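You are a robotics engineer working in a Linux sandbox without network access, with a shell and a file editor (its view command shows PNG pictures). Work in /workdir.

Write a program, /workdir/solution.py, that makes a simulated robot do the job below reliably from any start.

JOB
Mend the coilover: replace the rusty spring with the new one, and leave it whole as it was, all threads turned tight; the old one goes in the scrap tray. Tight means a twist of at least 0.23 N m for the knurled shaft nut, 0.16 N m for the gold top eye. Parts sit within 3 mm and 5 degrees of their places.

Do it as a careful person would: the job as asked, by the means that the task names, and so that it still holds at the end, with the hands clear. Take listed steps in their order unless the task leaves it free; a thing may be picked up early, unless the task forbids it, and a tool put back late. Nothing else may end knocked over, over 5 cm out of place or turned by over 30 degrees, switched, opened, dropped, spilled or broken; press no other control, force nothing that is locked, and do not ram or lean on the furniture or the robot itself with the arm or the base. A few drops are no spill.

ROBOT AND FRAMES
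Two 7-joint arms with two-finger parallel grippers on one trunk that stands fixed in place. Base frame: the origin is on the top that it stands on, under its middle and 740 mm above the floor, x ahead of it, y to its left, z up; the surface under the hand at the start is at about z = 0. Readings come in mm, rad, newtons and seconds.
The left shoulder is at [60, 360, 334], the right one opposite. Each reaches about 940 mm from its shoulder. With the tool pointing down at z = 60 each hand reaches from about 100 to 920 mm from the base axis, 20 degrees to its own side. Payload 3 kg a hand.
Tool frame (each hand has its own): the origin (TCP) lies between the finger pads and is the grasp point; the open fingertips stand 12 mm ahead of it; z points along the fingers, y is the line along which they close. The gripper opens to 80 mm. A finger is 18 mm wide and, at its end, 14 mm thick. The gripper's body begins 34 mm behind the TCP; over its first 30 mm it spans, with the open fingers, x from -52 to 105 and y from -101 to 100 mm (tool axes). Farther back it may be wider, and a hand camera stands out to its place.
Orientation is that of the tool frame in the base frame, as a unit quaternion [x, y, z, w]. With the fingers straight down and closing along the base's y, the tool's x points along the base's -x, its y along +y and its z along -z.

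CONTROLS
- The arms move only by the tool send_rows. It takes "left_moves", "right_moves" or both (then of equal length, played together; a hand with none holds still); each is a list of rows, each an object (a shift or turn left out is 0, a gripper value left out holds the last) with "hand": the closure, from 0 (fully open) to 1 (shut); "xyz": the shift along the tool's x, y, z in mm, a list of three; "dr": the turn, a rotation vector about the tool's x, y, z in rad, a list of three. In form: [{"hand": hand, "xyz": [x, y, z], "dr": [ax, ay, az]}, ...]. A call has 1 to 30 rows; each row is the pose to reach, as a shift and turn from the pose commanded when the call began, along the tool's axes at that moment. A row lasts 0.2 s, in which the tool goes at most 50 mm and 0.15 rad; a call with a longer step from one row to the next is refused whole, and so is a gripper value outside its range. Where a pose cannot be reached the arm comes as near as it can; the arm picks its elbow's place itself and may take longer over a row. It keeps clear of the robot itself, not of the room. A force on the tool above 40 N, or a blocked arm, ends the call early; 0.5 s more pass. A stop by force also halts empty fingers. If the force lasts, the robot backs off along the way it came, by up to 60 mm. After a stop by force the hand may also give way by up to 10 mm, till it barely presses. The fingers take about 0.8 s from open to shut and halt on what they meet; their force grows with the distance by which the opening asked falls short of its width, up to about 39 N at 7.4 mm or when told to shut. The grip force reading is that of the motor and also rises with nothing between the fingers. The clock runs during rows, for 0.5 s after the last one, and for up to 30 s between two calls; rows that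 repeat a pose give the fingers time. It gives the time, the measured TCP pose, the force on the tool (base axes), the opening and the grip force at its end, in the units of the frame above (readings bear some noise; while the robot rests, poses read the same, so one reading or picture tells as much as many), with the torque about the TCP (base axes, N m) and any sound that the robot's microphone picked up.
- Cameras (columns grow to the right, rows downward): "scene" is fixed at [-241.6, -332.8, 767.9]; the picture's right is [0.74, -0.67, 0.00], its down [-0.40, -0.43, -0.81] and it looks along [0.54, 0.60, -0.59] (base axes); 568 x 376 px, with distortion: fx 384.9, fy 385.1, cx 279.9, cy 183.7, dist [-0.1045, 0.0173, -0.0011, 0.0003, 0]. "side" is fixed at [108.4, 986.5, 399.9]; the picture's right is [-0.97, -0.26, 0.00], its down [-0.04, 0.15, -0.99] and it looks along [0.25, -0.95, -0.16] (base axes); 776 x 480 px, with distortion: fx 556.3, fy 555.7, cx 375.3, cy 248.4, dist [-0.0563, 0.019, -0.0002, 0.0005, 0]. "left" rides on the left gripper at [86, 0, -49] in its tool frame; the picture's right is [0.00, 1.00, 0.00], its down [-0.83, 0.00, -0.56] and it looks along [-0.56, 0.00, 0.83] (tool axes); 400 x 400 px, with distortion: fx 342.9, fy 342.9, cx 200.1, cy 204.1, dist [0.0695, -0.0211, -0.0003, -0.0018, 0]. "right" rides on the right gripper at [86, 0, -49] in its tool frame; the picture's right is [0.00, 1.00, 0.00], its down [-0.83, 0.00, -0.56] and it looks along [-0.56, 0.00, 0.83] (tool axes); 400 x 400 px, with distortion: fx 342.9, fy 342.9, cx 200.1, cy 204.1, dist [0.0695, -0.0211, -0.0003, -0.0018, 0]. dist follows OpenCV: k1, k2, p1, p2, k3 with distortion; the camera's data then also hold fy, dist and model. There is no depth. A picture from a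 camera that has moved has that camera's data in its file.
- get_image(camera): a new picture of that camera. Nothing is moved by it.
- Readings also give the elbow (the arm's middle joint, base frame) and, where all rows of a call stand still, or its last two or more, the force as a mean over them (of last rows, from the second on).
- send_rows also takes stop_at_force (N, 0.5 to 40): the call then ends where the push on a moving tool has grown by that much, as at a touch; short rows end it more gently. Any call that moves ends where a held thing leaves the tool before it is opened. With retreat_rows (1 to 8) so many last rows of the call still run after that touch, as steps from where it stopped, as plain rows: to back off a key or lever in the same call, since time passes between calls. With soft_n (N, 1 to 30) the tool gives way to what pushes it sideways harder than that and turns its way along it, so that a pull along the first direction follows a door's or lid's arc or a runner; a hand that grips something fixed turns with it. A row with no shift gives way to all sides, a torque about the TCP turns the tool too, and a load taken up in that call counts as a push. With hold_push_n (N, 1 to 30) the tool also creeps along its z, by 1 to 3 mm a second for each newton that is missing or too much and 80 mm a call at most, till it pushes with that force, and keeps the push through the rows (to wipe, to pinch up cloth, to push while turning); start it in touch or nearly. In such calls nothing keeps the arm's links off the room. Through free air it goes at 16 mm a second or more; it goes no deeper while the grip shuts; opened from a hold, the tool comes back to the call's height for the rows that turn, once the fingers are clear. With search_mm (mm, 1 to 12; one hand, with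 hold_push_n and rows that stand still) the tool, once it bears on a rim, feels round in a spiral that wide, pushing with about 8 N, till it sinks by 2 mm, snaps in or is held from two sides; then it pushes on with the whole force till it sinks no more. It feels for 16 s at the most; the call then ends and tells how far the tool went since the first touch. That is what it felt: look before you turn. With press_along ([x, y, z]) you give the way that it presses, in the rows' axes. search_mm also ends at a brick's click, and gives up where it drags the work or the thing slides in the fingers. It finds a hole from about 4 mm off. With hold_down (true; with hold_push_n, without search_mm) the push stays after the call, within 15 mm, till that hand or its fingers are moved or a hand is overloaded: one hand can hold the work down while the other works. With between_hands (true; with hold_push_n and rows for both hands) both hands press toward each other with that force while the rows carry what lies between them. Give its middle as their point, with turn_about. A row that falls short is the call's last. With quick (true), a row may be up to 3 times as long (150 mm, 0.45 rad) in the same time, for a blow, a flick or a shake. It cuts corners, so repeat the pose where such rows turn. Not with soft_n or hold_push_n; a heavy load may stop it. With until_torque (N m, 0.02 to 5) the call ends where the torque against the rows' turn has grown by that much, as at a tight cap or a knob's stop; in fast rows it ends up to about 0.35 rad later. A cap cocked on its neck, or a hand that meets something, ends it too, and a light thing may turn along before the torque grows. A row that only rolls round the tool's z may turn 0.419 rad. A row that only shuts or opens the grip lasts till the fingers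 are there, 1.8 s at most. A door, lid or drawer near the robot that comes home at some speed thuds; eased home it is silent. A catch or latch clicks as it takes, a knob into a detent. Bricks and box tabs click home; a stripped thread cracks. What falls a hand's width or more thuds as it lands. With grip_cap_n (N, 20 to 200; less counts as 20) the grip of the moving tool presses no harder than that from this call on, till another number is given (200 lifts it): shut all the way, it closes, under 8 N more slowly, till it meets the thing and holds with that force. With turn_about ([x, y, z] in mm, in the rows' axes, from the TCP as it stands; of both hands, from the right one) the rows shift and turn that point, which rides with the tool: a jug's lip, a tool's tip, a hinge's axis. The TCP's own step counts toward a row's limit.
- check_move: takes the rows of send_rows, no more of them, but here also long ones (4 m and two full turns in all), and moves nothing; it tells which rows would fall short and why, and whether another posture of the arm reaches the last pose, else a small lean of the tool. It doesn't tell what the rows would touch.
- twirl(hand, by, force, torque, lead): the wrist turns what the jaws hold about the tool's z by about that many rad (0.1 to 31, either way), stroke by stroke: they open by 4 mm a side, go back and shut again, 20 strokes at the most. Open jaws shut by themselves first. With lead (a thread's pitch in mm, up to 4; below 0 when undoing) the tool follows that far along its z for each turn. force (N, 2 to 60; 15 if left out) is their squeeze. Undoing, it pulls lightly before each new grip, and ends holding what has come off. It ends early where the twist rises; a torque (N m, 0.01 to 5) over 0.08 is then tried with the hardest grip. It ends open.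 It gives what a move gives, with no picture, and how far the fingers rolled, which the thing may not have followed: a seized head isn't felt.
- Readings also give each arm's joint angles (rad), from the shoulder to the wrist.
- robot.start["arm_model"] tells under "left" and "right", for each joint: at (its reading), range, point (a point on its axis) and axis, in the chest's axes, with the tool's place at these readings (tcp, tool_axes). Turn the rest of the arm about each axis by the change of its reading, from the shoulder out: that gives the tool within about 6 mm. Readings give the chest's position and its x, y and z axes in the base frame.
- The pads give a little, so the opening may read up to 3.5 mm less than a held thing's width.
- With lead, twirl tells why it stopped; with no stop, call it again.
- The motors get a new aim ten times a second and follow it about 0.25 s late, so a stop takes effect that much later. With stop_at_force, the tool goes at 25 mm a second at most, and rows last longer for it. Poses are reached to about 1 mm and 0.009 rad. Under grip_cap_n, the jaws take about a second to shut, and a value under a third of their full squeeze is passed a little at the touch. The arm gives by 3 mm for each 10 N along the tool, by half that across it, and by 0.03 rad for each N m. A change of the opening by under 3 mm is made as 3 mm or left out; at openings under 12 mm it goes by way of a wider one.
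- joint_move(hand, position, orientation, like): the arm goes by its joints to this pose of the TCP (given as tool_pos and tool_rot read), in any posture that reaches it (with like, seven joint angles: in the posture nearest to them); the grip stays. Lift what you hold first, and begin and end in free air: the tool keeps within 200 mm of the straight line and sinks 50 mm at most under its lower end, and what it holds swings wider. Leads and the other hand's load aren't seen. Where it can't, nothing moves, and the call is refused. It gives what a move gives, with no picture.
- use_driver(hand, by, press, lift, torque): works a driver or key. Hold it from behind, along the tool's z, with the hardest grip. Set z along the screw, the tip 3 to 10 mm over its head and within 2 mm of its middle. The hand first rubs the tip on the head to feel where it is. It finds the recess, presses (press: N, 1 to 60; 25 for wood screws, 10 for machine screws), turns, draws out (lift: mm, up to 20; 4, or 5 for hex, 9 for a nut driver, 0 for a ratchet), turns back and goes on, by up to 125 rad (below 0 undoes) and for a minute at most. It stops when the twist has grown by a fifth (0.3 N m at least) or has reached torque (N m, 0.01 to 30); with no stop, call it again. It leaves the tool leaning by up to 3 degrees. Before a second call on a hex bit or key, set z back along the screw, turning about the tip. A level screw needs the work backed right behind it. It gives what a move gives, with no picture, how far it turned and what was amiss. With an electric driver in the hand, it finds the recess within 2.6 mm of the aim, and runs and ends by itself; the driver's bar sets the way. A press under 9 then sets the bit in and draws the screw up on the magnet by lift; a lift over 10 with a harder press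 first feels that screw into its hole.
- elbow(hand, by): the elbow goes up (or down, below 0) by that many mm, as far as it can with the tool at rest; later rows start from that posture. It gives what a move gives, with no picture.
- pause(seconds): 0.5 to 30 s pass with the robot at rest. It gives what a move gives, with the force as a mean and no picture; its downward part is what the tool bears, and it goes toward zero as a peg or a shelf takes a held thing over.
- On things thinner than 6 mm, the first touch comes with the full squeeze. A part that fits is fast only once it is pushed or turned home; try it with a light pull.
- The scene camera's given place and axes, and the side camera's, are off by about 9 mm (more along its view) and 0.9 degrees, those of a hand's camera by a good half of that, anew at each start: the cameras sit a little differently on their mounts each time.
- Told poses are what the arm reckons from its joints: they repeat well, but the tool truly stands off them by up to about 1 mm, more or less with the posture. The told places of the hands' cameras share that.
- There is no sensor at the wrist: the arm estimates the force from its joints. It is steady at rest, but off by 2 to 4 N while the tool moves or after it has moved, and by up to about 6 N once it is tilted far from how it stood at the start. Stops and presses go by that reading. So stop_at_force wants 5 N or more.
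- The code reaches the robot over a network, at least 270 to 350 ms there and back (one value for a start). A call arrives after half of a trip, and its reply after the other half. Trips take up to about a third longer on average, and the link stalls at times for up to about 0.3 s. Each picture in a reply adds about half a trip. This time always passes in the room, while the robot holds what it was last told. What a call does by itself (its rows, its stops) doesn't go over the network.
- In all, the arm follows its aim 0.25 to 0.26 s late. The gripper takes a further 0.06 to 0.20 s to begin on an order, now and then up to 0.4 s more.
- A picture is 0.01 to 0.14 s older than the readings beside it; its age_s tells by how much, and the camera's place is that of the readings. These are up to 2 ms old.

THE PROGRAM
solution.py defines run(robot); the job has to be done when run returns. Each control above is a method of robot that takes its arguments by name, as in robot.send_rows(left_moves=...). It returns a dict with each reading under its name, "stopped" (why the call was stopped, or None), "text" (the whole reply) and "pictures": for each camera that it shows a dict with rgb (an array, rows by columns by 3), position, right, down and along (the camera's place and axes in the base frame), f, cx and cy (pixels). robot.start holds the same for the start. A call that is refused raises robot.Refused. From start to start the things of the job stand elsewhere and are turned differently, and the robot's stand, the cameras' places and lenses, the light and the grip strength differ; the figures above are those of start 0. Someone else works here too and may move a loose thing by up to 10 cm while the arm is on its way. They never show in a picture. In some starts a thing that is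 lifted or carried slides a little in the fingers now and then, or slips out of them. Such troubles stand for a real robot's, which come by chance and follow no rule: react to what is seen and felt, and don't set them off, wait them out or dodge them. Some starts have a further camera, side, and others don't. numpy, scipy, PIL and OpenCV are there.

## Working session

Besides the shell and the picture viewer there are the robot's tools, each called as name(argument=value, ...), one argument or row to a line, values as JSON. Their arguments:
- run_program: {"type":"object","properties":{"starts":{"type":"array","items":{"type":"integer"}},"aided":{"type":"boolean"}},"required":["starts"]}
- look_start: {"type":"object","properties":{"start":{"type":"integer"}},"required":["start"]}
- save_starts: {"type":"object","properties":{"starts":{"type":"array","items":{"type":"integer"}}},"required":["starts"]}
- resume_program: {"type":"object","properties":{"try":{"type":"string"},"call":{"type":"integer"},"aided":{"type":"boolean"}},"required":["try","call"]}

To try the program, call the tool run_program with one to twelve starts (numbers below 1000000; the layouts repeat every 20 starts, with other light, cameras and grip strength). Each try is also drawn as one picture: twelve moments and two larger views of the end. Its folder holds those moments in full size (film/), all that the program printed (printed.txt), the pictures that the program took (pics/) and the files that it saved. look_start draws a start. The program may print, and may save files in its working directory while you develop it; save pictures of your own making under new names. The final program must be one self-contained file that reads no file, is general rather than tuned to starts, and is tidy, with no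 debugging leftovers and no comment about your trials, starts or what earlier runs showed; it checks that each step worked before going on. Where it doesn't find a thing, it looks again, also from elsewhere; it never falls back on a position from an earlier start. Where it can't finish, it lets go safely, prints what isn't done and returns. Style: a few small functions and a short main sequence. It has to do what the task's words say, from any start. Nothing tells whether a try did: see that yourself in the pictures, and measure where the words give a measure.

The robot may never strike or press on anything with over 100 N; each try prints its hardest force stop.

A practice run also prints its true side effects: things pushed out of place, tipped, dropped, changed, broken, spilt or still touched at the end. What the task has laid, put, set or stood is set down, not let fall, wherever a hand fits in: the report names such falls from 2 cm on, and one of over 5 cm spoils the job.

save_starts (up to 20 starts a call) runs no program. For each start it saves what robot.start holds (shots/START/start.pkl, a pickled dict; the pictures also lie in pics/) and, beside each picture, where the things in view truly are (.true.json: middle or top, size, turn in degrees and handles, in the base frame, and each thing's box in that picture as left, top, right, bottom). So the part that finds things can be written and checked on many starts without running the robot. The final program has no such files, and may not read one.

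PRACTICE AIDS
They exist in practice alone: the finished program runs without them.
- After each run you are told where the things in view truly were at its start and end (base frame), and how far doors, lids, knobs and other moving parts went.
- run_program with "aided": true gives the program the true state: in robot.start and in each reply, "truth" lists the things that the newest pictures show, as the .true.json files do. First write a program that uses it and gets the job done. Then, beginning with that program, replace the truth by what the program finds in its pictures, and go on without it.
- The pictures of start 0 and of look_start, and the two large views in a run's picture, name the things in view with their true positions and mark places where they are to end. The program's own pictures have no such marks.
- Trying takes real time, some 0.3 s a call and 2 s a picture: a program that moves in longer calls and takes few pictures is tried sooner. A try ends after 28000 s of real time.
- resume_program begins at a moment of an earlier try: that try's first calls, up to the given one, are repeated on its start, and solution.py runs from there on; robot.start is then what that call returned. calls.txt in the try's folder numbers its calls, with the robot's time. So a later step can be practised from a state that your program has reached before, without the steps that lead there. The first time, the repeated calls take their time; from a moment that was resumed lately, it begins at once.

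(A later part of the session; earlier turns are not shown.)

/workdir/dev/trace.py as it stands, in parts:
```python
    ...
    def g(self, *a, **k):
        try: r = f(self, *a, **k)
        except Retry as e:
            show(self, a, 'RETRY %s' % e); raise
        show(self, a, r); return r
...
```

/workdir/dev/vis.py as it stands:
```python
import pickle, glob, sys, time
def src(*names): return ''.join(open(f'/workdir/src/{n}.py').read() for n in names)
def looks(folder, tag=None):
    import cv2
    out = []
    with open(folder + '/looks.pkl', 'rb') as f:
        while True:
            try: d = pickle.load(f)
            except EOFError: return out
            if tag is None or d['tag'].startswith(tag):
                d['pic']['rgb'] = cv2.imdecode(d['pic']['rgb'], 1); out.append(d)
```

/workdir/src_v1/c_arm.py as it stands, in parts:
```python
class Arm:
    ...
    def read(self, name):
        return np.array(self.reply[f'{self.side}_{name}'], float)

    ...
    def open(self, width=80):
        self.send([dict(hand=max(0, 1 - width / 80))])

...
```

```bash
cd /workdir; cat > src/a_parts.py <<'E'
"""Mends the coilover.

The right arm takes the parts off one by one, parks them, swaps the spring and builds up again.
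Discs, nut and eye are held from above. Springs and coupler sit too deep on the shaft for that: they
are held from the side and wait on the upright main spring (the "tower"), where the hand fits.
Every part is looked at before it is taken and after it is put; one that fell is found and stood up.
Lengths are in mm and in the base frame; yaw, tilt, lean and heading are in degrees.
"""
from collections import namedtuple

import cv2
import numpy as np
from scipy.optimize import least_squares
from scipy.spatial.transform import Rotation

# level: height of the part's middle on the damper; hold, side_hold: how far over its middle it is gripped.
Part = namedtuple('Part', 'name colour radius bore height level hold side_hold pitch turns')
EYE = Part('gold top eye', 'gold', 15, 0, 40, 223, 7.5, 9, 1.25, 4)
NUT = Part('knurled shaft nut', 'grey', 15, 5.4, 10, 197, 8.5, 0, 1.5, 6)
PERCH = Part('black top perch', 'black', 26, 5.4, 12, 186, 8, 0, 0, 0)
WASHER = Part('bronze thrust washer', 'bronze', 21, 5.4, 8, 176, 10, 0, 0, 0)
SEAT = Part('white spring seat', 'white', 27, 5.4, 12, 166, 12, 0, 0, 0)
MAIN = Part('yellow main spring', 'gold', 28, 21, 80, 124, 32, 30, 0, 0)
COUPLER = Part('red spring coupler', 'red', 28, 15.5, 16, 80, 9, 5, 0, 0)
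RUSTY = Part('rusty spring', 'rust', 25.5, 19.5, 26, 63, 7, 13, 0, 0)
NEW = Part('new spring', 'blue', 25.5, 19.5, 26, 63, 7, 13, 0, 0)
ON_TOWER = {MAIN: (None, 40), COUPLER: (MAIN, 84), RUSTY: (COUPLER, 101), NEW: (COUPLER, 101)}

# Least and greatest hue, saturation and brightness, with the table's grey at brightness 1.
COLOURS = {'red': ((-20, .45, .15), (12, 1, 9)), 'rust': ((13, .4, .15), (32, 1, 1.1)), 'bronze': ((20, .4, .3), (36, 1, 9)),
           'gold': ((35, .45, .2), (60, 1, 9)), 'green': ((75, .1, .1), (185, 1, .8)), 'blue': ((200, .4, .15), (245, 1, 9)),
           'black': ((-60, 0, 0), (300, .4, .55)), 'grey': ((-60, 0, .3), (300, .25, 9)), 'white': ((-60, 0, 1.08), (300, .3, 9))}

TABLE, TABLE_SPAN = (330, 100, 0), (330, 560, 0)
SHAFT_TOP = 208
TRAVEL_HEIGHT, SWING_HEIGHT = 275, 360
UP = np.array([0., 0., 1.])
SIDE_POSTURE = [0.9, 0.3, 0.0, 2.4, 2.4, 1.15, 0.3]
REST_POSTURE = [0.8, -0.5, -1.3, 1.7, -0.45, 1.55, 0.0]

# The columns of rot are the thing's own axes: z runs through a bore, x along the eye's ring or the tray.
Pose = namedtuple('Pose', 'middle rot')


class Retry(Exception):
    """A step went wrong in a way that a new look and another go may mend."""


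class GiveUp(Exception):
    """The job cannot be finished."""


def attitude(heading, tilt=0, roll=0):
    """A thing's axes, with its top tilted towards the heading."""
    return Rotation.from_euler('ZYZ', [heading, tilt, roll], degrees=True).as_matrix()


def frame(yaw, tilt=0):
    """Tool axes with the camera on the yaw side and the fingers tilted from the vertical that way."""
    return attitude(yaw, -tilt) * [1, -1, -1]


def tilt_of(axis):
    return np.degrees(np.arccos(np.clip(axis[2], -1, 1)))


def heading_of(direction):
    return np.degrees(np.arctan2(direction[1], direction[0]))


def place(pose, points):
    return pose.middle + np.asarray(points) @ pose.rot.T


def apart(a, b):
    return np.hypot(a[0] - b[0], a[1] - b[1])


def sideways(rot):
    return tilt_of(-rot[:, 2]) > 58


def extent(part, rot, direction):
    """How far the part reaches from its middle in that direction."""
    x, y, z = abs(direction @ rot)
    if part is EYE:
        return max(np.hypot(x, z) * 15 + y * 7, np.hypot(x, y) * 8 + z * 20)
    return np.hypot(x, y) * part.radius + z * part.height / 2


TOP, SIDE = frame(270), frame(90, 72)
E
cat > src/b_view.py <<'E'


class View:
    """A hand camera's picture, with the error of its mount (shift and turn, in its own axes) taken out."""

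    def __init__(self, picture, error):
        self.picture, self.masks = picture, {}
        self.mount(error)
        rgb = cv2.GaussianBlur(picture['rgb'].astype(np.float32), (0, 0), 0.9) + 2
        pixels = rgb[:300].reshape(-1, 3)
        greyish = np.ptp(pixels, axis=1) < 0.3 * pixels.max(axis=1)
        self.rgb = rgb / np.median(pixels[greyish] if greyish.any() else pixels, axis=0)
        self.hsv = cv2.cvtColor(self.rgb, cv2.COLOR_RGB2HSV)
        self.hsv[..., 0] = (self.hsv[..., 0] + 60) % 360 - 60
        self.rgb[305:, :125] = self.rgb[305:, 275:] = np.nan  # the fingers

    def mount(self, error):
        axes = np.column_stack([self.picture[name] for name in ('right', 'down', 'along')])
        self.origin = self.picture['position'] + axes @ error[:3]
        self.axes = axes @ Rotation.from_rotvec(error[3:]).as_matrix()

    def project(self, points):
        local = (points - self.origin) @ self.axes
        x, y = (local[..., k] / np.maximum(local[..., 2], 1) for k in (0, 1))
        k1, k2, p1, p2, _ = self.picture.get('dist', np.zeros(5))
        rr = np.minimum(x * x + y * y, 1.5)
        gain = 1 + k1 * rr + k2 * rr * rr
        x, y = x * gain + 2 * p1 * x * y + p2 * (rr + 2 * x * x), y * gain + p1 * (rr + 2 * y * y) + 2 * p2 * x * y
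        focal = self.picture['f'], self.picture.get('fy', self.picture['f'])
        return np.stack([x, y], -1) * focal + (self.picture['cx'], self.picture['cy'])

    def sample(self, points, colour=None):
        """The picture, or the share of that colour, at a 2-D array of points in space; NaN where out of sight."""
        if colour and colour not in self.masks:
            self.masks[colour] = cv2.inRange(self.hsv, *COLOURS[colour]) / np.float32(255) + 0 * self.rgb[..., 0]
        return cv2.remap(self.masks[colour] if colour else self.rgb, self.project(points).astype(np.float32), None,
                         cv2.INTER_LINEAR, borderValue=(np.nan,) * 3)


# Each edge is a point, the way out of the material and the normals of the two faces that meet there.
# The points of the halo lie beside the thing and should not have its colour.
Shape = namedtuple('Shape', 'colour edges halo', defaults=[None])


def circle(radius, height, facing, count=32, bore=False):
    out = np.array([attitude(angle)[:, 0] for angle in np.arange(count) * 360 / count])
    face = np.tile(facing * UP, (count, 1))
    return np.stack([radius * out + height * UP, -out if bore else out, face, face if bore else out], 1)


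def rectangle(length, width, height):
    return np.array([(out * a / 2 + np.cross(UP, out) * t * b + height * UP, out, UP, out)
                     for out, a, b in zip([attitude(90 * k)[:, 0] for k in range(4)], (length, width) * 2, (width, length) * 2)
                     for t in np.linspace(-0.45, 0.45, 9)])


def turned(edges, rot, shift):
    return edges @ rot.T + np.outer([1, 0, 0, 0], shift)


def shape_of(part):
    half = part.height / 2
    if part is EYE:
        ring = np.vstack([circle(15, 7 * end, end) for end in (1, -1)])
        return Shape(part.colour, np.vstack([turned(ring, attitude(90, 90), 5 * UP), circle(11, -half, -1, 24)]))
    edges = []
    for end in (1, -1):
        spigot = part is COUPLER or (part is SEAT and end < 0)
        edges += [circle(part.radius, end * (half - 4 * spigot), end), circle(part.bore, end * half, end, 16, bore=True)]
    return Shape(part.colour, np.vstack(edges))


def leaflet_shape():
    """The lower part of the leaning board, about the middle of its front edge."""
    slope = attitude(0, -63)
    edges, halo = (turned(rectangle(200 + more, 420 + more, 0)[9:], slope, 100 * slope[:, 0]) for more in (0, 70))
    return Shape('white', edges, halo[:, 0])


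PLATE, TRAY = Shape('green', rectangle(90, 120, 8)), Shape('red', rectangle(140, 110, 28))


def mean_seen(values, least):
    values = np.hstack(values)
    return np.nansum(values, axis=1) / np.maximum(np.isfinite(values).sum(axis=1), least)


def rate(views, shape, middles, rots, gap):
    """How well (0 to 1) the shape's edges show in the views, with its colour inside, at each of the poses."""
    point, out, face, wall = (shape.edges[:, k] @ np.swapaxes(rots, -1, -2) for k in range(4))
    point = point + middles[:, None]
    steps, tones = [], []
    for view in views:
        sight = view.origin - point
        seen = np.where(np.maximum((sight * face).sum(-1), (sight * wall).sum(-1)) > 0, 1, np.nan)
        inner, outer = view.sample(point - gap * out), view.sample(point + gap * out)
        step = np.tanh(CONTRAST * np.linalg.norm(inner - outer, axis=2) / (inner + outer + 0.5).mean(axis=2))
        tones.append(seen * view.sample(point - max(gap, 1.5) * out, shape.colour))
        steps.append(step * (0.3 + 0.7 * tones[-1]))
    least = 0.5 * len(shape.edges)
    score = mean_seen(steps, least) * np.minimum(1, 0.15 + 1.5 * mean_seen(tones, least))
    if shape.halo is not None:
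        halo = shape.halo @ np.swapaxes(rots, -1, -2) + middles[:, None]
        score *= 1 - mean_seen([view.sample(halo, shape.colour) for view in views], 9)
    return score


CONTRAST = 3.5


def lattice(middle, spans, step):
    lines = [np.arange(-(span // step), span // step + 1) * step for span in spans]
    return middle + np.stack(np.meshgrid(*lines), -1).reshape(-1, 3)


def scan(views, shape, middles, rots, gap):
    """The best of the attitudes at each of the middles: their scores and poses, the best first."""
    scores = np.array([np.concatenate([rate(views, shape, chunk, rot, gap) for chunk in
                                       np.array_split(middles, len(middles) // 2000 + 1)]) for rot in rots])
    return [(scores[:, k].max(), Pose(middles[k], rots[scores[:, k].argmax()])) for k in np.argsort(-scores.max(axis=0))[:300]]


def refine(views, shape, pose, shift, turn, finest):
    """Tries poses ever closer round the best, first by that shift and turn along and about x, y and z; gives (score, pose)."""
    random, (middle, rot) = np.random.default_rng(0), pose
    for shrink in 0.8 ** np.arange(14):
        shifts, turns = random.normal(size=(2, 200, 3)) * shrink * np.array([shift, np.radians(turn)])[:, None]
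        gap = max(finest, 0.6 * shrink * max(shift))
        best = np.argsort(rate(views, shape, middle + shifts, Rotation.from_rotvec(turns).as_matrix() @ rot, gap))[-8:]
        middle, rot = middle + shifts[best].mean(axis=0), Rotation.from_rotvec(turns[best].mean(axis=0)).as_matrix() @ rot
    return rate(views, shape, middle[None], rot, 1.5 * finest)[0], Pose(middle, rot)
E
cd dev; cat > tv.py <<'E'
from vis import *
import json, warnings
warnings.simplefilter('ignore')
exec(src('a_parts', 'b_view'))
np.set_printoptions(precision=1, suppress=True, linewidth=220)
PARTS = {p.name: p for p in (EYE, NUT, PERCH, WASHER, SEAT, MAIN, COUPLER, RUSTY, NEW)}
def layout(i):
    T = {}
    for f in glob.glob(f'/workdir/shots/{i}/pics/*.true.json'):
        for t in json.load(open(f))['things']: T.setdefault(t['name'], t)
    return T
def draw(v, items, k=1.0, half=None):
    im = np.clip(v.picture['rgb'][..., ::-1] * (115 / np.median(v.picture['rgb'])), 0, 255).astype(np.uint8)
    im = cv2.resize(im, None, fx=k, fy=k, interpolation=cv2.INTER_CUBIC)
    for sh, pose in items:
        e = turned(sh.edges, pose.rot, pose.middle); s = v.origin - e[:, 0]
        for q in v.project(e[np.maximum((s * e[:, 2]).sum(1), (s * e[:, 3]).sum(1)) > 0, 0]): cv2.circle(im, tuple(int(round(((c + .5) * k - .5) * 8)) for c in q), 6, (0, 255, 0), -1, cv2.LINE_AA, 3)
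    if half:
        c = np.clip(v.project(items[0][1].middle) * k, half, 400 * k - half).astype(int); im = im[c[1] - half:c[1] + half, c[0] - half:c[0] + half].copy()
    return im
def sheet(ims, cols):
    while len(ims) % cols: ims.append(np.zeros_like(ims[0]))
    cv2.imwrite('/workdir/m.png', np.vstack([np.hstack(ims[k:k + cols]) for k in range(0, len(ims), cols)]))
def calib(V, ax, fixed=False):
    sh = shape_of(PERCH); axis = ax
    def misses(g):
        for v in V: v.mount(g[:6])
        return np.r_[np.ravel([v.project(np.r_[g[6:], PERCH.level]) for v in V] - pixels), g[:3] / 5, g[3:6] / 0.01, (g[6:] - ax[:2]) * (3 if fixed else 0)]
    for span in (24, 4):
        M = lattice(axis + PERCH.level * UP, (span, span, 0), 2)
        pixels = np.array([v.project(refine([v], sh, scan([v], sh, M, [np.eye(3)], 1.5)[0][1], (1.2, 1.2, 0), (0, 0, 0), 0.5)[1].middle) for v in V])
        r = least_squares(misses, np.r_[np.zeros(6), axis[:2]], loss='soft_l1'); axis = np.r_[r.x[6:], 0]
    return r.x, misses(r.x)[:2 * len(V)]
E
cat > t_calib.py <<'E'
from tv import *
import tv
for C in map(float, sys.argv[1:]):
  tv.CONTRAST = C; E = []; R = []
  for run in sorted(glob.glob('../runs/024_*') + glob.glob('../runs/021_*')):
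    T = layout(int(run.split('start')[1]) % 20); ax = np.r_[T['gold top eye']['centre'][:2], 0.]
    V = [View(l['pic'], np.zeros(6)) for l in looks(run, 'survey')[-8:]]
    x, res = calib(V, ax); E.append(x[6:] - ax[:2]); R.append(res.std())
  print(C, *E, '\n', np.array(R), 'rms %.2f' % np.sqrt(np.mean(np.square(E))), 'res %.2f' % np.mean(R))
E
time python3 t_calib.py 1.5 3.5
```

```text
1.5 [ 1.  -0.9] [-0.2 -1.6] [-1.6 -0.4] [ 0.1 -0.8] [1.4 0.4] [ 0.8 -1.2] [-0.2 -0.2] [ 0.8 -0.3] [ 1.6 -1. ] [ 1.4 -0.1] [ 0.1 -1.1] [2.1 0.2] [-0.3 -1.9] [ 1.4 -1.7] [1.7 0.3] [0.3 0.6] 
 [0.9 2.3 1.6 0.8 1.3 2.  1.  2.5 1.5 1.7 1.7 1.3 5.5 1.7 2.5 2.3] rms 1.06 res 1.90
3.5 [ 1.  -0.8] [ 0.1 -1.5] [-1.5 -0.4] [ 0.1 -0.6] [1.2 0.6] [ 0.9 -1.3] [-0.2 -0.3] [0.7 0.5] [ 1.5 -1. ] [ 1.1 -0.4] [ 0.1 -1.1] [2.1 0.2] [7.8 1.5] [ 1.1 -1.5] [1.5 0.8] [0.3 0.7] 
 [0.8 1.7 1.4 0.9 0.5 1.9 1.  1.8 0.7 1.8 1.1 1.2 3.6 1.7 1.  2.5] rms 1.69 res 1.46
real	0m56.321s
user	0m55.807s
sys	0m0.422s
```

```bash
cd /workdir/dev; for s in 200 204 207 209 210; do echo $s $(head -1 ../runs/024_start$s/log.txt | cut -c1-55) $(grep "close shift" ../runs/024_start$s/log.txt | head -5 | cut -c18-); done; python3 - <<'E'
from tv import *
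ims=[]
for run in ('../runs/024_start208','../runs/024_start211'):
    T = layout(int(run.split('start')[1]) % 20); ax = np.r_[T['gold top eye']['centre'][:2], 0.]
    V = [View(l['pic'], np.zeros(6)) for l in looks(run, 'survey')[-8:]]
    x, res = calib(V, ax); print(x[:3], np.degrees(x[3:6]), res)
    sh=shape_of(PERCH)
    for v in V:
        M = lattice(np.r_[x[6:],186], (4, 4, 0), 2)
        s,p=refine([v], sh, scan([v], sh, M, [np.eye(3)], 1.5)[0][1], (1.2, 1.2, 0), (0, 0, 0), 0.5)
        ims.append(draw(v,[(sh,p)],1.3,105))
sheet(ims,8)
E
```

```text
200 survey [319. 170.8 0. ] true [318.0, 170.0, 223.0] t [-0.2 -1. -0.1] 180/0 [ 0.5 -1.3 -0.1] 180/0 [ 0.3 -1. -0.2] 180/0 [-0.1 -2. -0.5] 180/0 [ 0.3 -1.4 -0.5] 180/0
204 survey [368.8 69.1 0. ] true [368.0, 70.0, 223.0] tr [-1.4 0.1 -0.1] 270/0 [0.3 1.1 0.1] 181/0 [-0.2 1.1 0.2] 180/0 [0.1 0.9 0.1] 180/0 [-0.3 0.9 -0.2] 180/0
207 survey [370.4 220.2 0. ] true [368.0, 220.0, 223.0] t [-2.2 0.4 0.3] 270/0 [-0.4 -1. 0. ] 180/0 [-2.4 0.4 -0.2] 270/0 [-1.7 0.1 -0.1] 270/0 [-1.3 0. -0.4] 270/0
209 survey [319. 68.9 0. ] true [318.0, 70.0, 223.0] tr [-1.8 0.7 -0.1] 270/1 [-1. 0. 0.3] 270/0 [0.1 0.9 1. ] 180/0 [-0.8 0.5 0.3] 180/0 [ 0. 1.5 -0.1] 180/0
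210 survey [269. 120.1 0. ] true [268.0, 120.0, 223.0] t [ 0. -1. -0.1] 180/0 [ 0.2 -1.1 -0.2] 180/0 [ 0.3 -1.2 -0.4] 180/0 [ 0.7 -0.8 0. ] 180/0 [-0.1 -1. -0.1] 0/0
[-0.8  9.2 -4.4] [0.3 0.9 1.3] [-0.8 -0.2 -2.2  5.1 -9.9 -0.6  0.5 -5.8  1.8 -0.7  2.4  1.1 -0.2 -0.5  1.   5. ]
[-3.2  1.8  4.5] [0.3 0.5 0.2] [ 0.2 -0.4  0.9 -0.8  0.4  7.1  0.7  0.  -0.  -0.5 -0.6 -0.2 -0.9 -0.6 -0.5  7.3]
```

View /workdir/m.png

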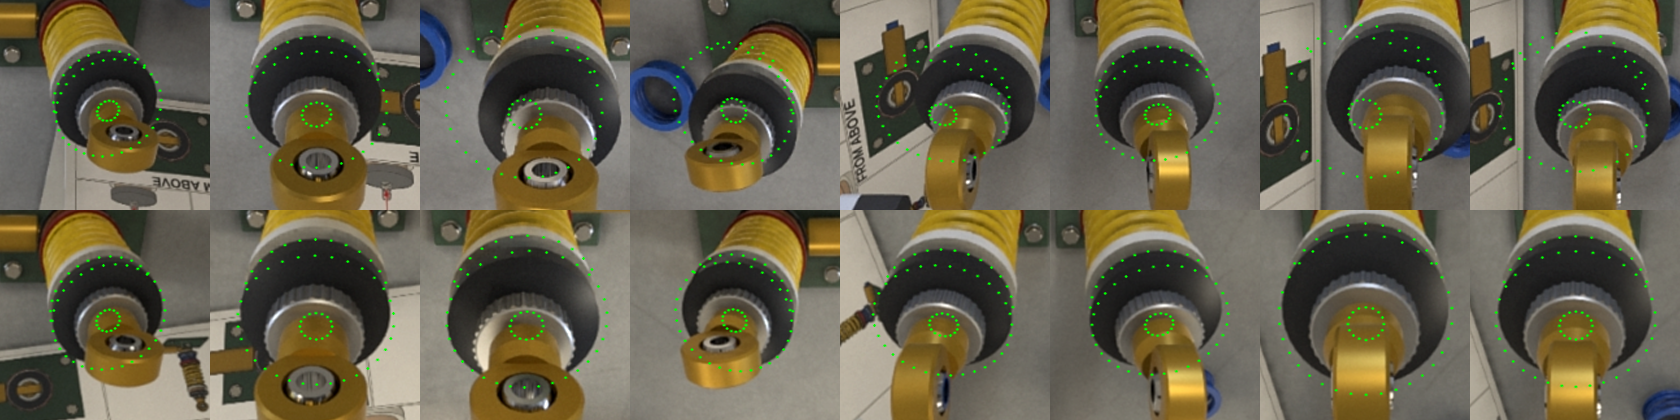

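```bash
cd /workdir/dev; python3 - <<'E'
s=open('tv.py').read()
s=s[:s.index('def calib')]+'''def calib(V, ax, fixed=False):
    sh = shape_of(PERCH); axis = ax
    def misses(g):
        for v in V: v.mount(g[:6])
        off = [(np.r_[g[6:], PERCH.level] - v.origin) @ v.axes - q for v, q in zip(V, seen)]
        return np.r_[np.ravel([d - 0.7 * q * (d @ q) / (q @ q) for d, q in zip(off, seen)]), g[:3] / 15, g[3:6] / 0.03, (g[6:] - ax[:2]) * (3 if fixed else 0)]
    for span in ((24, 24, 9), (3, 3, 3)):
        M = lattice(axis + PERCH.level * UP, span, 3)
        seen = [(refine([v], sh, scan([v], sh, M, [np.eye(3)], 2)[0][1], (1.5, 1.5, 2), (0, 0, 0), 0.5)[1].middle - v.origin) @ v.axes for v in V]
        r = least_squares(misses, np.r_[np.zeros(6), axis[:2]], loss='soft_l1', f_scale=0.4); axis = np.r_[r.x[6:], 0]
    return r.x, misses(r.x)[:3 * len(V)]
'''
open('tv.py','w').write(s)
E
time python3 t_calib.py 1.5 3.5
```

```text
1.5 [ 1.  -0.6] [-0.5 -1. ] [-1.   0.3] [ 0.  -0.8] [1.1 0.7] [ 0.2 -0.5] [ 0.  -0.2] [0.6 0.8] [ 1.2 -0.6] [0.9 0.2] [ 0.2 -0.7] [2.3 0.2] [-0.1 -0.9] [ 0.9 -1.2] [1.  0.5] [0.4 1.2] 
 [0.4 0.5 0.5 0.5 0.4 0.5 0.5 0.5 0.5 0.5 0.4 0.4 0.5 0.5 0.4 0.5] rms 0.82 res 0.47
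3.5 [ 1.  -0.6] [-0.5 -1. ] [-1.   0.3] [ 0.  -0.8] [0.9 0.7] [ 0.1 -0.5] [-0.  -0.1] [0.8 0.8] [ 1.  -0.7] [0.9 0.2] [-0.  -0.7] [2.3 0.3] [-0.1 -0.8] [ 0.9 -1.2] [1.  0.4] [0.3 1.3] 
 [0.4 0.5 0.5 0.5 0.4 0.5 0.5 0.4 0.5 0.5 0.4 0.4 0.4 0.5 0.4 0.5] rms 0.80 res 0.46
real	0m54.879s
user	0m54.725s
sys	0m0.352s
```

```bash
cd /workdir/dev; python3 - <<'E'
from tv import *
for run in ['../runs/024_start207','../runs/024_start209','../runs/024_start200','../runs/024_start202','../runs/021_start116']:
    T = layout(int(run.split('start')[1]) % 20); ax = np.r_[T['gold top eye']['centre'][:2], 0.]
    L=looks(run, 'survey')[-8:]; V = [View(l['pic'], np.zeros(6)) for l in L]
    x, res = calib(V, ax); sh=shape_of(PERCH); P=[]
    for v in V:
        P.append(refine([v], sh, Pose(np.r_[x[6:],186],np.eye(3)), (1.5, 1.5, 2), (0, 0, 0), 0.5)[1].middle-ax-186*UP)
    print(run[-3:], x[:3], np.degrees(x[3:6]), *P)
    # parts seen later against the truth
    out=[]
    Ls=looks(run,'look')
    for a,b in list(zip(Ls[::2],Ls[1::2]))[:12]:
        n=a['tag'][5:]; t=a['truth'].get(n)
        if not t or t['tilt']>2 or n=='gold top eye': continue
        W=[View(l['pic'],x[:6]) for l in (a,b)]; c=np.array(t['centre'])
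        s,p=refine(W,shape_of(PARTS[n]),Pose(c,np.eye(3)),(2,2,2),(0,0,0),0.5)
        out.append(f"{n.split()[-1][:3]}{int(c[2])}@{heading_of(a['rot'][:,0])%360:.0f} {s:.2f}{p.middle-c}")
    print('    ',*out)
E
```

```text
207 [  0.8   0.5 -10.3] [ 0.  -0.2  0.7] [ 2.2  0.6 -0.7] [ 2.5 -0.4  0.2] [ 2.4 -0.  -0.4] [ 1.9  0.7 -0.9] [ 3.2  1.8 -1. ] [ 1.2  1.3 -0.7] [ 2.2 -0.5  0.1] [ 2.4  0.6 -0.5]
     nut197@270 0.65[ 2.2 -4.6 10.3] nut5@285 0.66[ 2.9 -1.7  6.9] per186@270 0.59[ 2.1  0.5 -0.6] per6@225 0.58[ 2.9  0.4 -0.4] was176@270 0.52[ 2.2 -1.7  4.8] was4@195 0.61[ 1.6 -0.   4.1] sea166@270 0.48[ 2.1 -2.   6.9] spr124@90 0.50[ 1.5 -1.  -7.6] spr40@285 0.45[ 0.8  5.  -4.2]
209 [-4.3  4.3 -5.3] [ 0.2  0.2 -0.4] [ 1.3 -0.8 -0.8] [ 1.  -2.  -0.2] [ 1.  -1.3  0.3] [ 0.5 -0.5 -1.8] [ 1.8  0.5 -1.3] [-0.7  0.2 -1.4] [ 0.8 -2.   0.3] [ 0.7 -1.1 -0.3]
     nut197@270 0.53[ 2.1 -2.7  4.6] nut5@315 0.50[ 1.5 -2.2  5.6] per186@270 0.59[ 0.8 -1.5 -0.4] per6@240 0.55[ 0.2 -2.   0.3] was176@270 0.59[ 0.6 -3.1  4.5] was4@285 0.62[ 0.8 -3.8  5.8] sea166@270 0.53[ 0.9 -3.9  6.9] sea166@270 0.52[ 0.3 -4.   7.3] sea6@285 0.81[ 0.9 -2.7  6.3]
200 [-1.6 -0.6 -9.4] [-0.2 -0.3  0.2] [ 0.9  1.5 -1.6] [ 1.3  0.5 -0.4] [ 0.3  0.1 -0.1] [ 0.9  0.9 -0. ] [ 2.   1.9 -1. ] [-0.3  2.5 -1.6] [ 0.9 -0.1 -0.2] [ 1.1  0.5 -0.5]
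     nut197@270 0.63[ 0.7 -3.5  9.2] nut5@330 0.62[ 2.  -0.7  5.4] per186@270 0.58[ 0.8  1.2 -0.8] per6@315 0.54[ 0.5  0.8 -0.4] was176@270 0.55[ 1.1 -0.7  3.9] was4@270 0.58[ 0.9 -1.4  4.7] sea166@270 0.49[ 1.2 -1.5  6.1] sea6@270 0.76[ 0.7 -0.9  5.6] spr124@91 0.46[ 0.9 -0.6 -7.4] spr40@255 0.46[ 2.   5.2 -5. ]
202 [-1.1 -2.4 -7.5] [-0.4  0.3 -0.1] [ 0.1  0.3 -1.3] [ 0.8 -0.8 -0.2] [ 0.6 -0.3  1. ] [-0.2  0.4 -1.2] [ 0.9  1.1 -1. ] [-1.6  1.8 -1.2] [-0.2 -1.6  0.1] [-0.1  0.5 -1.1]
     nut197@270 0.52[ 0.9 -2.3  5.1] nut5@195 0.46[-0.6 -1.   4.3] per186@270 0.58[-0.4 -0.1 -1. ] per6@255 0.52[ 0.2  0.  -0.5] was176@270 0.56[-0.4 -2.6  5. ] was4@285 0.61[-0.1 -1.7  4.6] sea166@270 0.48[-0.4 -3.3  6.9] sea6@165 0.79[-2.4 -0.1  6.2] spr124@90 0.47[-1.5 -2.3 -6.7] spr40@255 0.45[ 0.9  2.9 -3.7]
116 [ 0.5  3.5 -2.2] [-0.6  0.2  0.1] [-0.5  1.1 -2.7] [-0.7 -0.4 -0. ] [-0.2 -0.2  1.6] [-1.3  0.9 -1.6] [ 0.2  1.6 -0.8] [-2.   2.2 -1.4] [-1.2 -0.8  0.5] [-0.8  1.  -1.2]
     nut197@270 0.47[ 0.3 -1.2  4.1] nut5@345 0.53[ 2.2 -1.2  8.1] per186@270 0.54[-0.9 -0.1 -0.3]
```

```bash
cd /workdir; python3 - <<'E'
p='src/b_view.py'; s=open(p).read()
s=s.replace("(0, 0), 0.9) + 2","(0, 0), BLUR) + 2")
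s=s.replace("np.tanh(CONTRAST * np.linalg.norm(inner - outer, axis=2) / (inner + outer + 0.5).mean(axis=2))","np.tanh(CONTRAST * np.linalg.norm(inner - outer, axis=2))")
s=s.replace("CONTRAST = 3.5","CONTRAST, BLUR = 2, 1.3")
s=s.replace("point - max(gap, 1.5) * out, shape.colour","point - max(gap, 2) * out, shape.colour")
open(p,'w').write(s)
p='dev/tv.py'; s=open(p).read()
s=s.replace("d - 0.7 * q","d - 0.95 * q").replace("(0, 0, 0), 0.5)","(0, 0, 0), FINE)")+"FINE = 0.8\n"
open(p,'w').write(s)
E
cd dev; cat > t_calib.py <<'E'
from tv import *
import tv
for arg in sys.argv[1:]:
  tv.CONTRAST, tv.BLUR, tv.FINE = map(float, arg.split(',')); E = []; R = []; Z = []; D = {}
  for run in sorted(glob.glob('../runs/024_start20*')):
    T = layout(int(run.split('start')[1]) % 20); ax = np.r_[T['gold top eye']['centre'][:2], 0.]
    V = [View(l['pic'], np.zeros(6)) for l in looks(run, 'survey')[-8:]]
    x, res = calib(V, ax); E.append(x[6:] - ax[:2]); R.append(res.std()); Z.append(x[2])
    Ls = looks(run, 'look'); done = set()
    for a, b in list(zip(Ls[::2], Ls[1::2]))[:22]:
        n = a['tag'][5:]; t = a['truth'].get(n)
        if not t or t['tilt'] > 2 or (n, t['centre'][2]) in done: continue
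        done.add((n, t['centre'][2])); W = [View(l['pic'], x[:6]) for l in (a, b)]; c = np.array(t['centre'])
        s, p = refine(W, shape_of(PARTS[n]), Pose(c, attitude(t['yaw'])), (1.5, 1.5, 0), (0, 0, 0), tv.FINE)
        s2, p2 = refine(W, shape_of(PARTS[n]), p, (1, 1, 2), (0, 0, 0), tv.FINE)
        xx = a['rot'][:, 0] * [1, 1, 0]; xx /= np.linalg.norm(xx)
        D.setdefault((n[:9], int(c[2])), []).append([10 * s, (p.middle - c) @ xx, (p.middle - c) @ a['rot'][:, 1], (p2.middle - c)[2]])
  print(arg, *E, 'rms %.2f' % np.sqrt(np.mean(np.square(E))), 'res %.2f' % np.mean(R), 'z', np.array(Z))
  for k, d in sorted(D.items()):
      if len(d) > 3: print('   ', k, len(d), 'min', np.min(d, 0)[:1], 'mean', np.mean(d, 0), 'sd', np.std(d, 0)[1:])
E
time python3 t_calib.py 2,1.3,0.8
```

```text
2,1.3,0.8 [1.1 0.7] [ 0.2 -0.9] [ 0.  -0.6] [0.8 0.3] [ 1.1 -0.9] [ 0.8 -0.2] [-0.  -0.8] [ 2.2 -0.1] [-0.3 -1.3] [ 0.8 -1.4] rms 0.90 res 0.23 z [ -5.4 -10.   -2.7 -12.9   5.4  -6.7   0.3  -6.7 -14.9  -2.1]
    ('black top', 6) 9 min [4.8] mean [ 5.4  0.1 -0.4 -2.3] sd [1.1 0.8 0.5]
    ('black top', 186) 10 min [6.1] mean [ 6.5  0.2 -0.5 -2.7] sd [0.7 0.7 0.8]
    ('bronze th', 4) 9 min [5.8] mean [ 6.5 -1.  -0.4  2.2] sd [1.2 0.7 0.9]
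    ('bronze th', 176) 10 min [5.8] mean [ 6.2 -0.3 -0.4  2.1] sd [0.7 0.8 0.5]
    ('gold top ', 20) 9 min [2.2] mean [ 2.3 -0.4 -0.1  0.9] sd [0.9 1.1 1.5]
    ('gold top ', 223) 10 min [1.9] mean [ 2.  -1.  -0.4  1.6] sd [0.7 1.3 2.7]
    ('knurled s', 5) 10 min [5.5] mean [ 6.5 -1.9 -0.1  3.2] sd [0.6 1.1 2.3]
    ('knurled s', 197) 10 min [6.] mean [ 6.4 -0.6 -0.3  5.7] sd [0.8 1.2 0.8]
    ('new sprin', 13) 8 min [5.6] mean [ 6.6 -0.7  0.1  3.1] sd [0.7 0.7 0.6]
    ('new sprin', 63) 6 min [5.] mean [ 5.2 -4.   0.   3. ] sd [0.6 0.8 0.9]
    ('new sprin', 101) 7 min [6.2] mean [ 7.  -3.9 -0.   1.4] sd [0.8 1.1 0.6]
    ('red sprin', 80) 10 min [4.4] mean [ 4.8 -3.6  0.3  1. ] sd [0.9 0.9 0.7]
    ('red sprin', 84) 9 min [6.7] mean [ 7.  -0.7 -0.4  2.2] sd [0.7 0.9 0.7]
    ('rusty spr', 17) 9 min [3.5] mean [ 4.3 -0.3 -1.5  3.9] sd [1.4 1.6 1.6]
    ('rusty spr', 63) 9 min [3.6] mean [ 4.  -4.2  0.1  1.8] sd [0.8 1.  0.7]
    ('rusty spr', 101) 9 min [4.9] mean [ 5.1 -0.6 -0.3  3.4] sd [0.9 0.9 0.6]
    ('white spr', 6) 9 min [8.8] mean [ 9.2 -1.7 -0.6  2.6] sd [0.8 0.5 0.4]
    ('white spr', 166) 10 min [6.] mean [ 6.4 -0.8 -0.4  4.3] sd [0.8 0.9 0.9]
    ('yellow ma', 40) 9 min [4.2] mean [ 4.5 -2.4  0.1 -9.3] sd [1.2 1.3 2.4]
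    ('yellow ma', 124) 10 min [4.2] mean [  4.3  -1.5   0.3 -10.2] sd [0.8 1.4 0.9]
real	1m6.420s
user	1m6.204s
sys	0m0.451s
```

```bash
cd /workdir && ls -la . src dev src_v1 && wc -l src/*.py
```

```text
.:
total 7152
drwxr-xr-x 10 agent agent    4096 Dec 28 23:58 .
drwxr-xr-x 22 root  root     4096 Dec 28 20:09 ..
drwxr-xr-x  2 agent agent    4096 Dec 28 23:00 __pycache__
-rwxr-xr-x  1 agent agent      92 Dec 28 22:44 build.sh
drwxr-xr-x  2 agent agent    4096 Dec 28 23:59 dev
-rw-r--r--  1 agent agent 1062644 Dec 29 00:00 m.png
-rw-r--r--  1 agent agent 4370301 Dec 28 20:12 m_scene.png
drwxr-xr-x  2 agent agent    4096 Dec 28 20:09 pics
drwxr-xr-x 56 agent agent    4096 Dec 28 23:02 runs
drwxr-xr-x 22 agent agent    4096 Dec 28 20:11 shots
-rw-r--r--  1 agent agent   39980 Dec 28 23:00 solution.py
drwxr-xr-x  2 agent agent    4096 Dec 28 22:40 src
drwxr-xr-x  2 agent agent    4096 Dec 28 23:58 src_v1
drwxr-xr-x  3 agent agent    4096 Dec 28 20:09 start0
-rw-r--r--  1 agent agent 1793379 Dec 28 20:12 z0.png

dev:
total 156
drwxr-xr-x  2 agent agent 4096 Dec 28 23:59 .
drwxr-xr-x 10 agent agent 4096 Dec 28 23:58 ..
-rw-r--r--  1 agent agent 1067 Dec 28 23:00 aid0.py
-rw-r--r--  1 agent agent 1417 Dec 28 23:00 aid1.py
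-rw-r--r--  1 agent agent 4301 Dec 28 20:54 base.py
-rw-r--r--  1 agent agent  620 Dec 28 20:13 e1.py
-rw-r--r--  1 agent agent 1289 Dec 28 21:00 e10.py
-rw-r--r--  1 agent agent 2492 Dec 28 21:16 e11.py
-rw-r--r--  1 agent agent 1476 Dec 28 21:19 e12.py
-rw-r--r--  1 agent agent  797 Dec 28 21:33 e13.py
-rw-r--r--  1 agent agent  967 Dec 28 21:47 e14.py
-rw-r--r--  1 agent agent 1494 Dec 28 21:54 e15.py
-rw-r--r--  1 agent agent  531 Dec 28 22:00 e16.py
-rw-r--r--  1 agent agent  668 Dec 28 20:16 e2.py
-rw-r--r--  1 agent agent 1088 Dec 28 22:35 e20.py
-rw-r--r--  1 agent agent  889 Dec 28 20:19 e3.py
-rw-r--r--  1 agent agent  572 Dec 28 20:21 e4.py
-rw-r--r--  1 agent agent 1171 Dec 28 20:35 e5.py
-rw-r--r--  1 agent agent 1018 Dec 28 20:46 e6.py
-rw-r--r--  1 agent agent 1846 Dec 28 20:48 e7.py
-rw-r--r--  1 agent agent 1310 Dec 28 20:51 e8.py
-rw-r--r--  1 agent agent 1388 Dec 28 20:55 e9.py
-rw-r--r--  1 agent agent  851 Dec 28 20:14 k1.py
-rw-r--r--  1 agent agent  897 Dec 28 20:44 k2.py
-rw-r--r--  1 agent agent 1621 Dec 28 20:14 kin.py
-rw-r--r--  1 agent agent  684 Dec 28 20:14 mont.py
-rw-r--r--  1 agent agent 1433 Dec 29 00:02 t_calib.py
-rw-r--r--  1 agent agent  830 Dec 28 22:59 t_chk.py
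-rw-r--r--  1 agent agent 1101 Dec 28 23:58 t_col.py
-rw-r--r--  1 agent agent 1027 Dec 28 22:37 t_ortho.py
-rw-r--r--  1 agent agent 2029 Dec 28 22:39 t_plan.py
-rw-r--r--  1 agent agent  778 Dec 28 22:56 t_show.py
-rw-r--r--  1 agent agent  577 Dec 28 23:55 t_slide.py
-rw-r--r--  1 agent agent 1859 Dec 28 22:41 t_survey.py
-rw-r--r--  1 agent agent 1961 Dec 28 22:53 trace.py
-rw-r--r--  1 agent agent 2118 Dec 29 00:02 tv.py
-rw-r--r--  1 agent agent  455 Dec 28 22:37 vis.py
-rw-r--r--  1 agent agent  976 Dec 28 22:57 x1.py

src:
total 48
drwxr-xr-x  2 agent agent  4096 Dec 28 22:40 .
drwxr-xr-x 10 agent agent  4096 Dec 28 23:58 ..
-rw-r--r--  1 agent agent  3721 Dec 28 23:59 a_parts.py
-rw-r--r--  1 agent agent  6659 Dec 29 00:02 b_view.py
-rw-r--r--  1 agent agent  6802 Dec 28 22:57 c_arm.py
-rw-r--r--  1 agent agent  6369 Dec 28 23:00 d_bench.py
-rw-r--r--  1 agent agent 12269 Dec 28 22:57 e_job.py

src_v1:
total 48
drwxr-xr-x  2 agent agent  4096 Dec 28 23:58 .
drwxr-xr-x 10 agent agent  4096 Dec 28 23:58 ..
-rw-r--r--  1 agent agent  3718 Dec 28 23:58 a_parts.py
-rw-r--r--  1 agent agent  6377 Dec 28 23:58 b_view.py
-rw-r--r--  1 agent agent  6802 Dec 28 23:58 c_arm.py
-rw-r--r--  1 agent agent  6369 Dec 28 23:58 d_bench.py
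-rw-r--r--  1 agent agent 12269 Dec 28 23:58 e_job.py
   91 src/a_parts.py
  131 src/b_view.py
  129 src/c_arm.py
  117 src/d_bench.py
  262 src/e_job.py
  730 total
```

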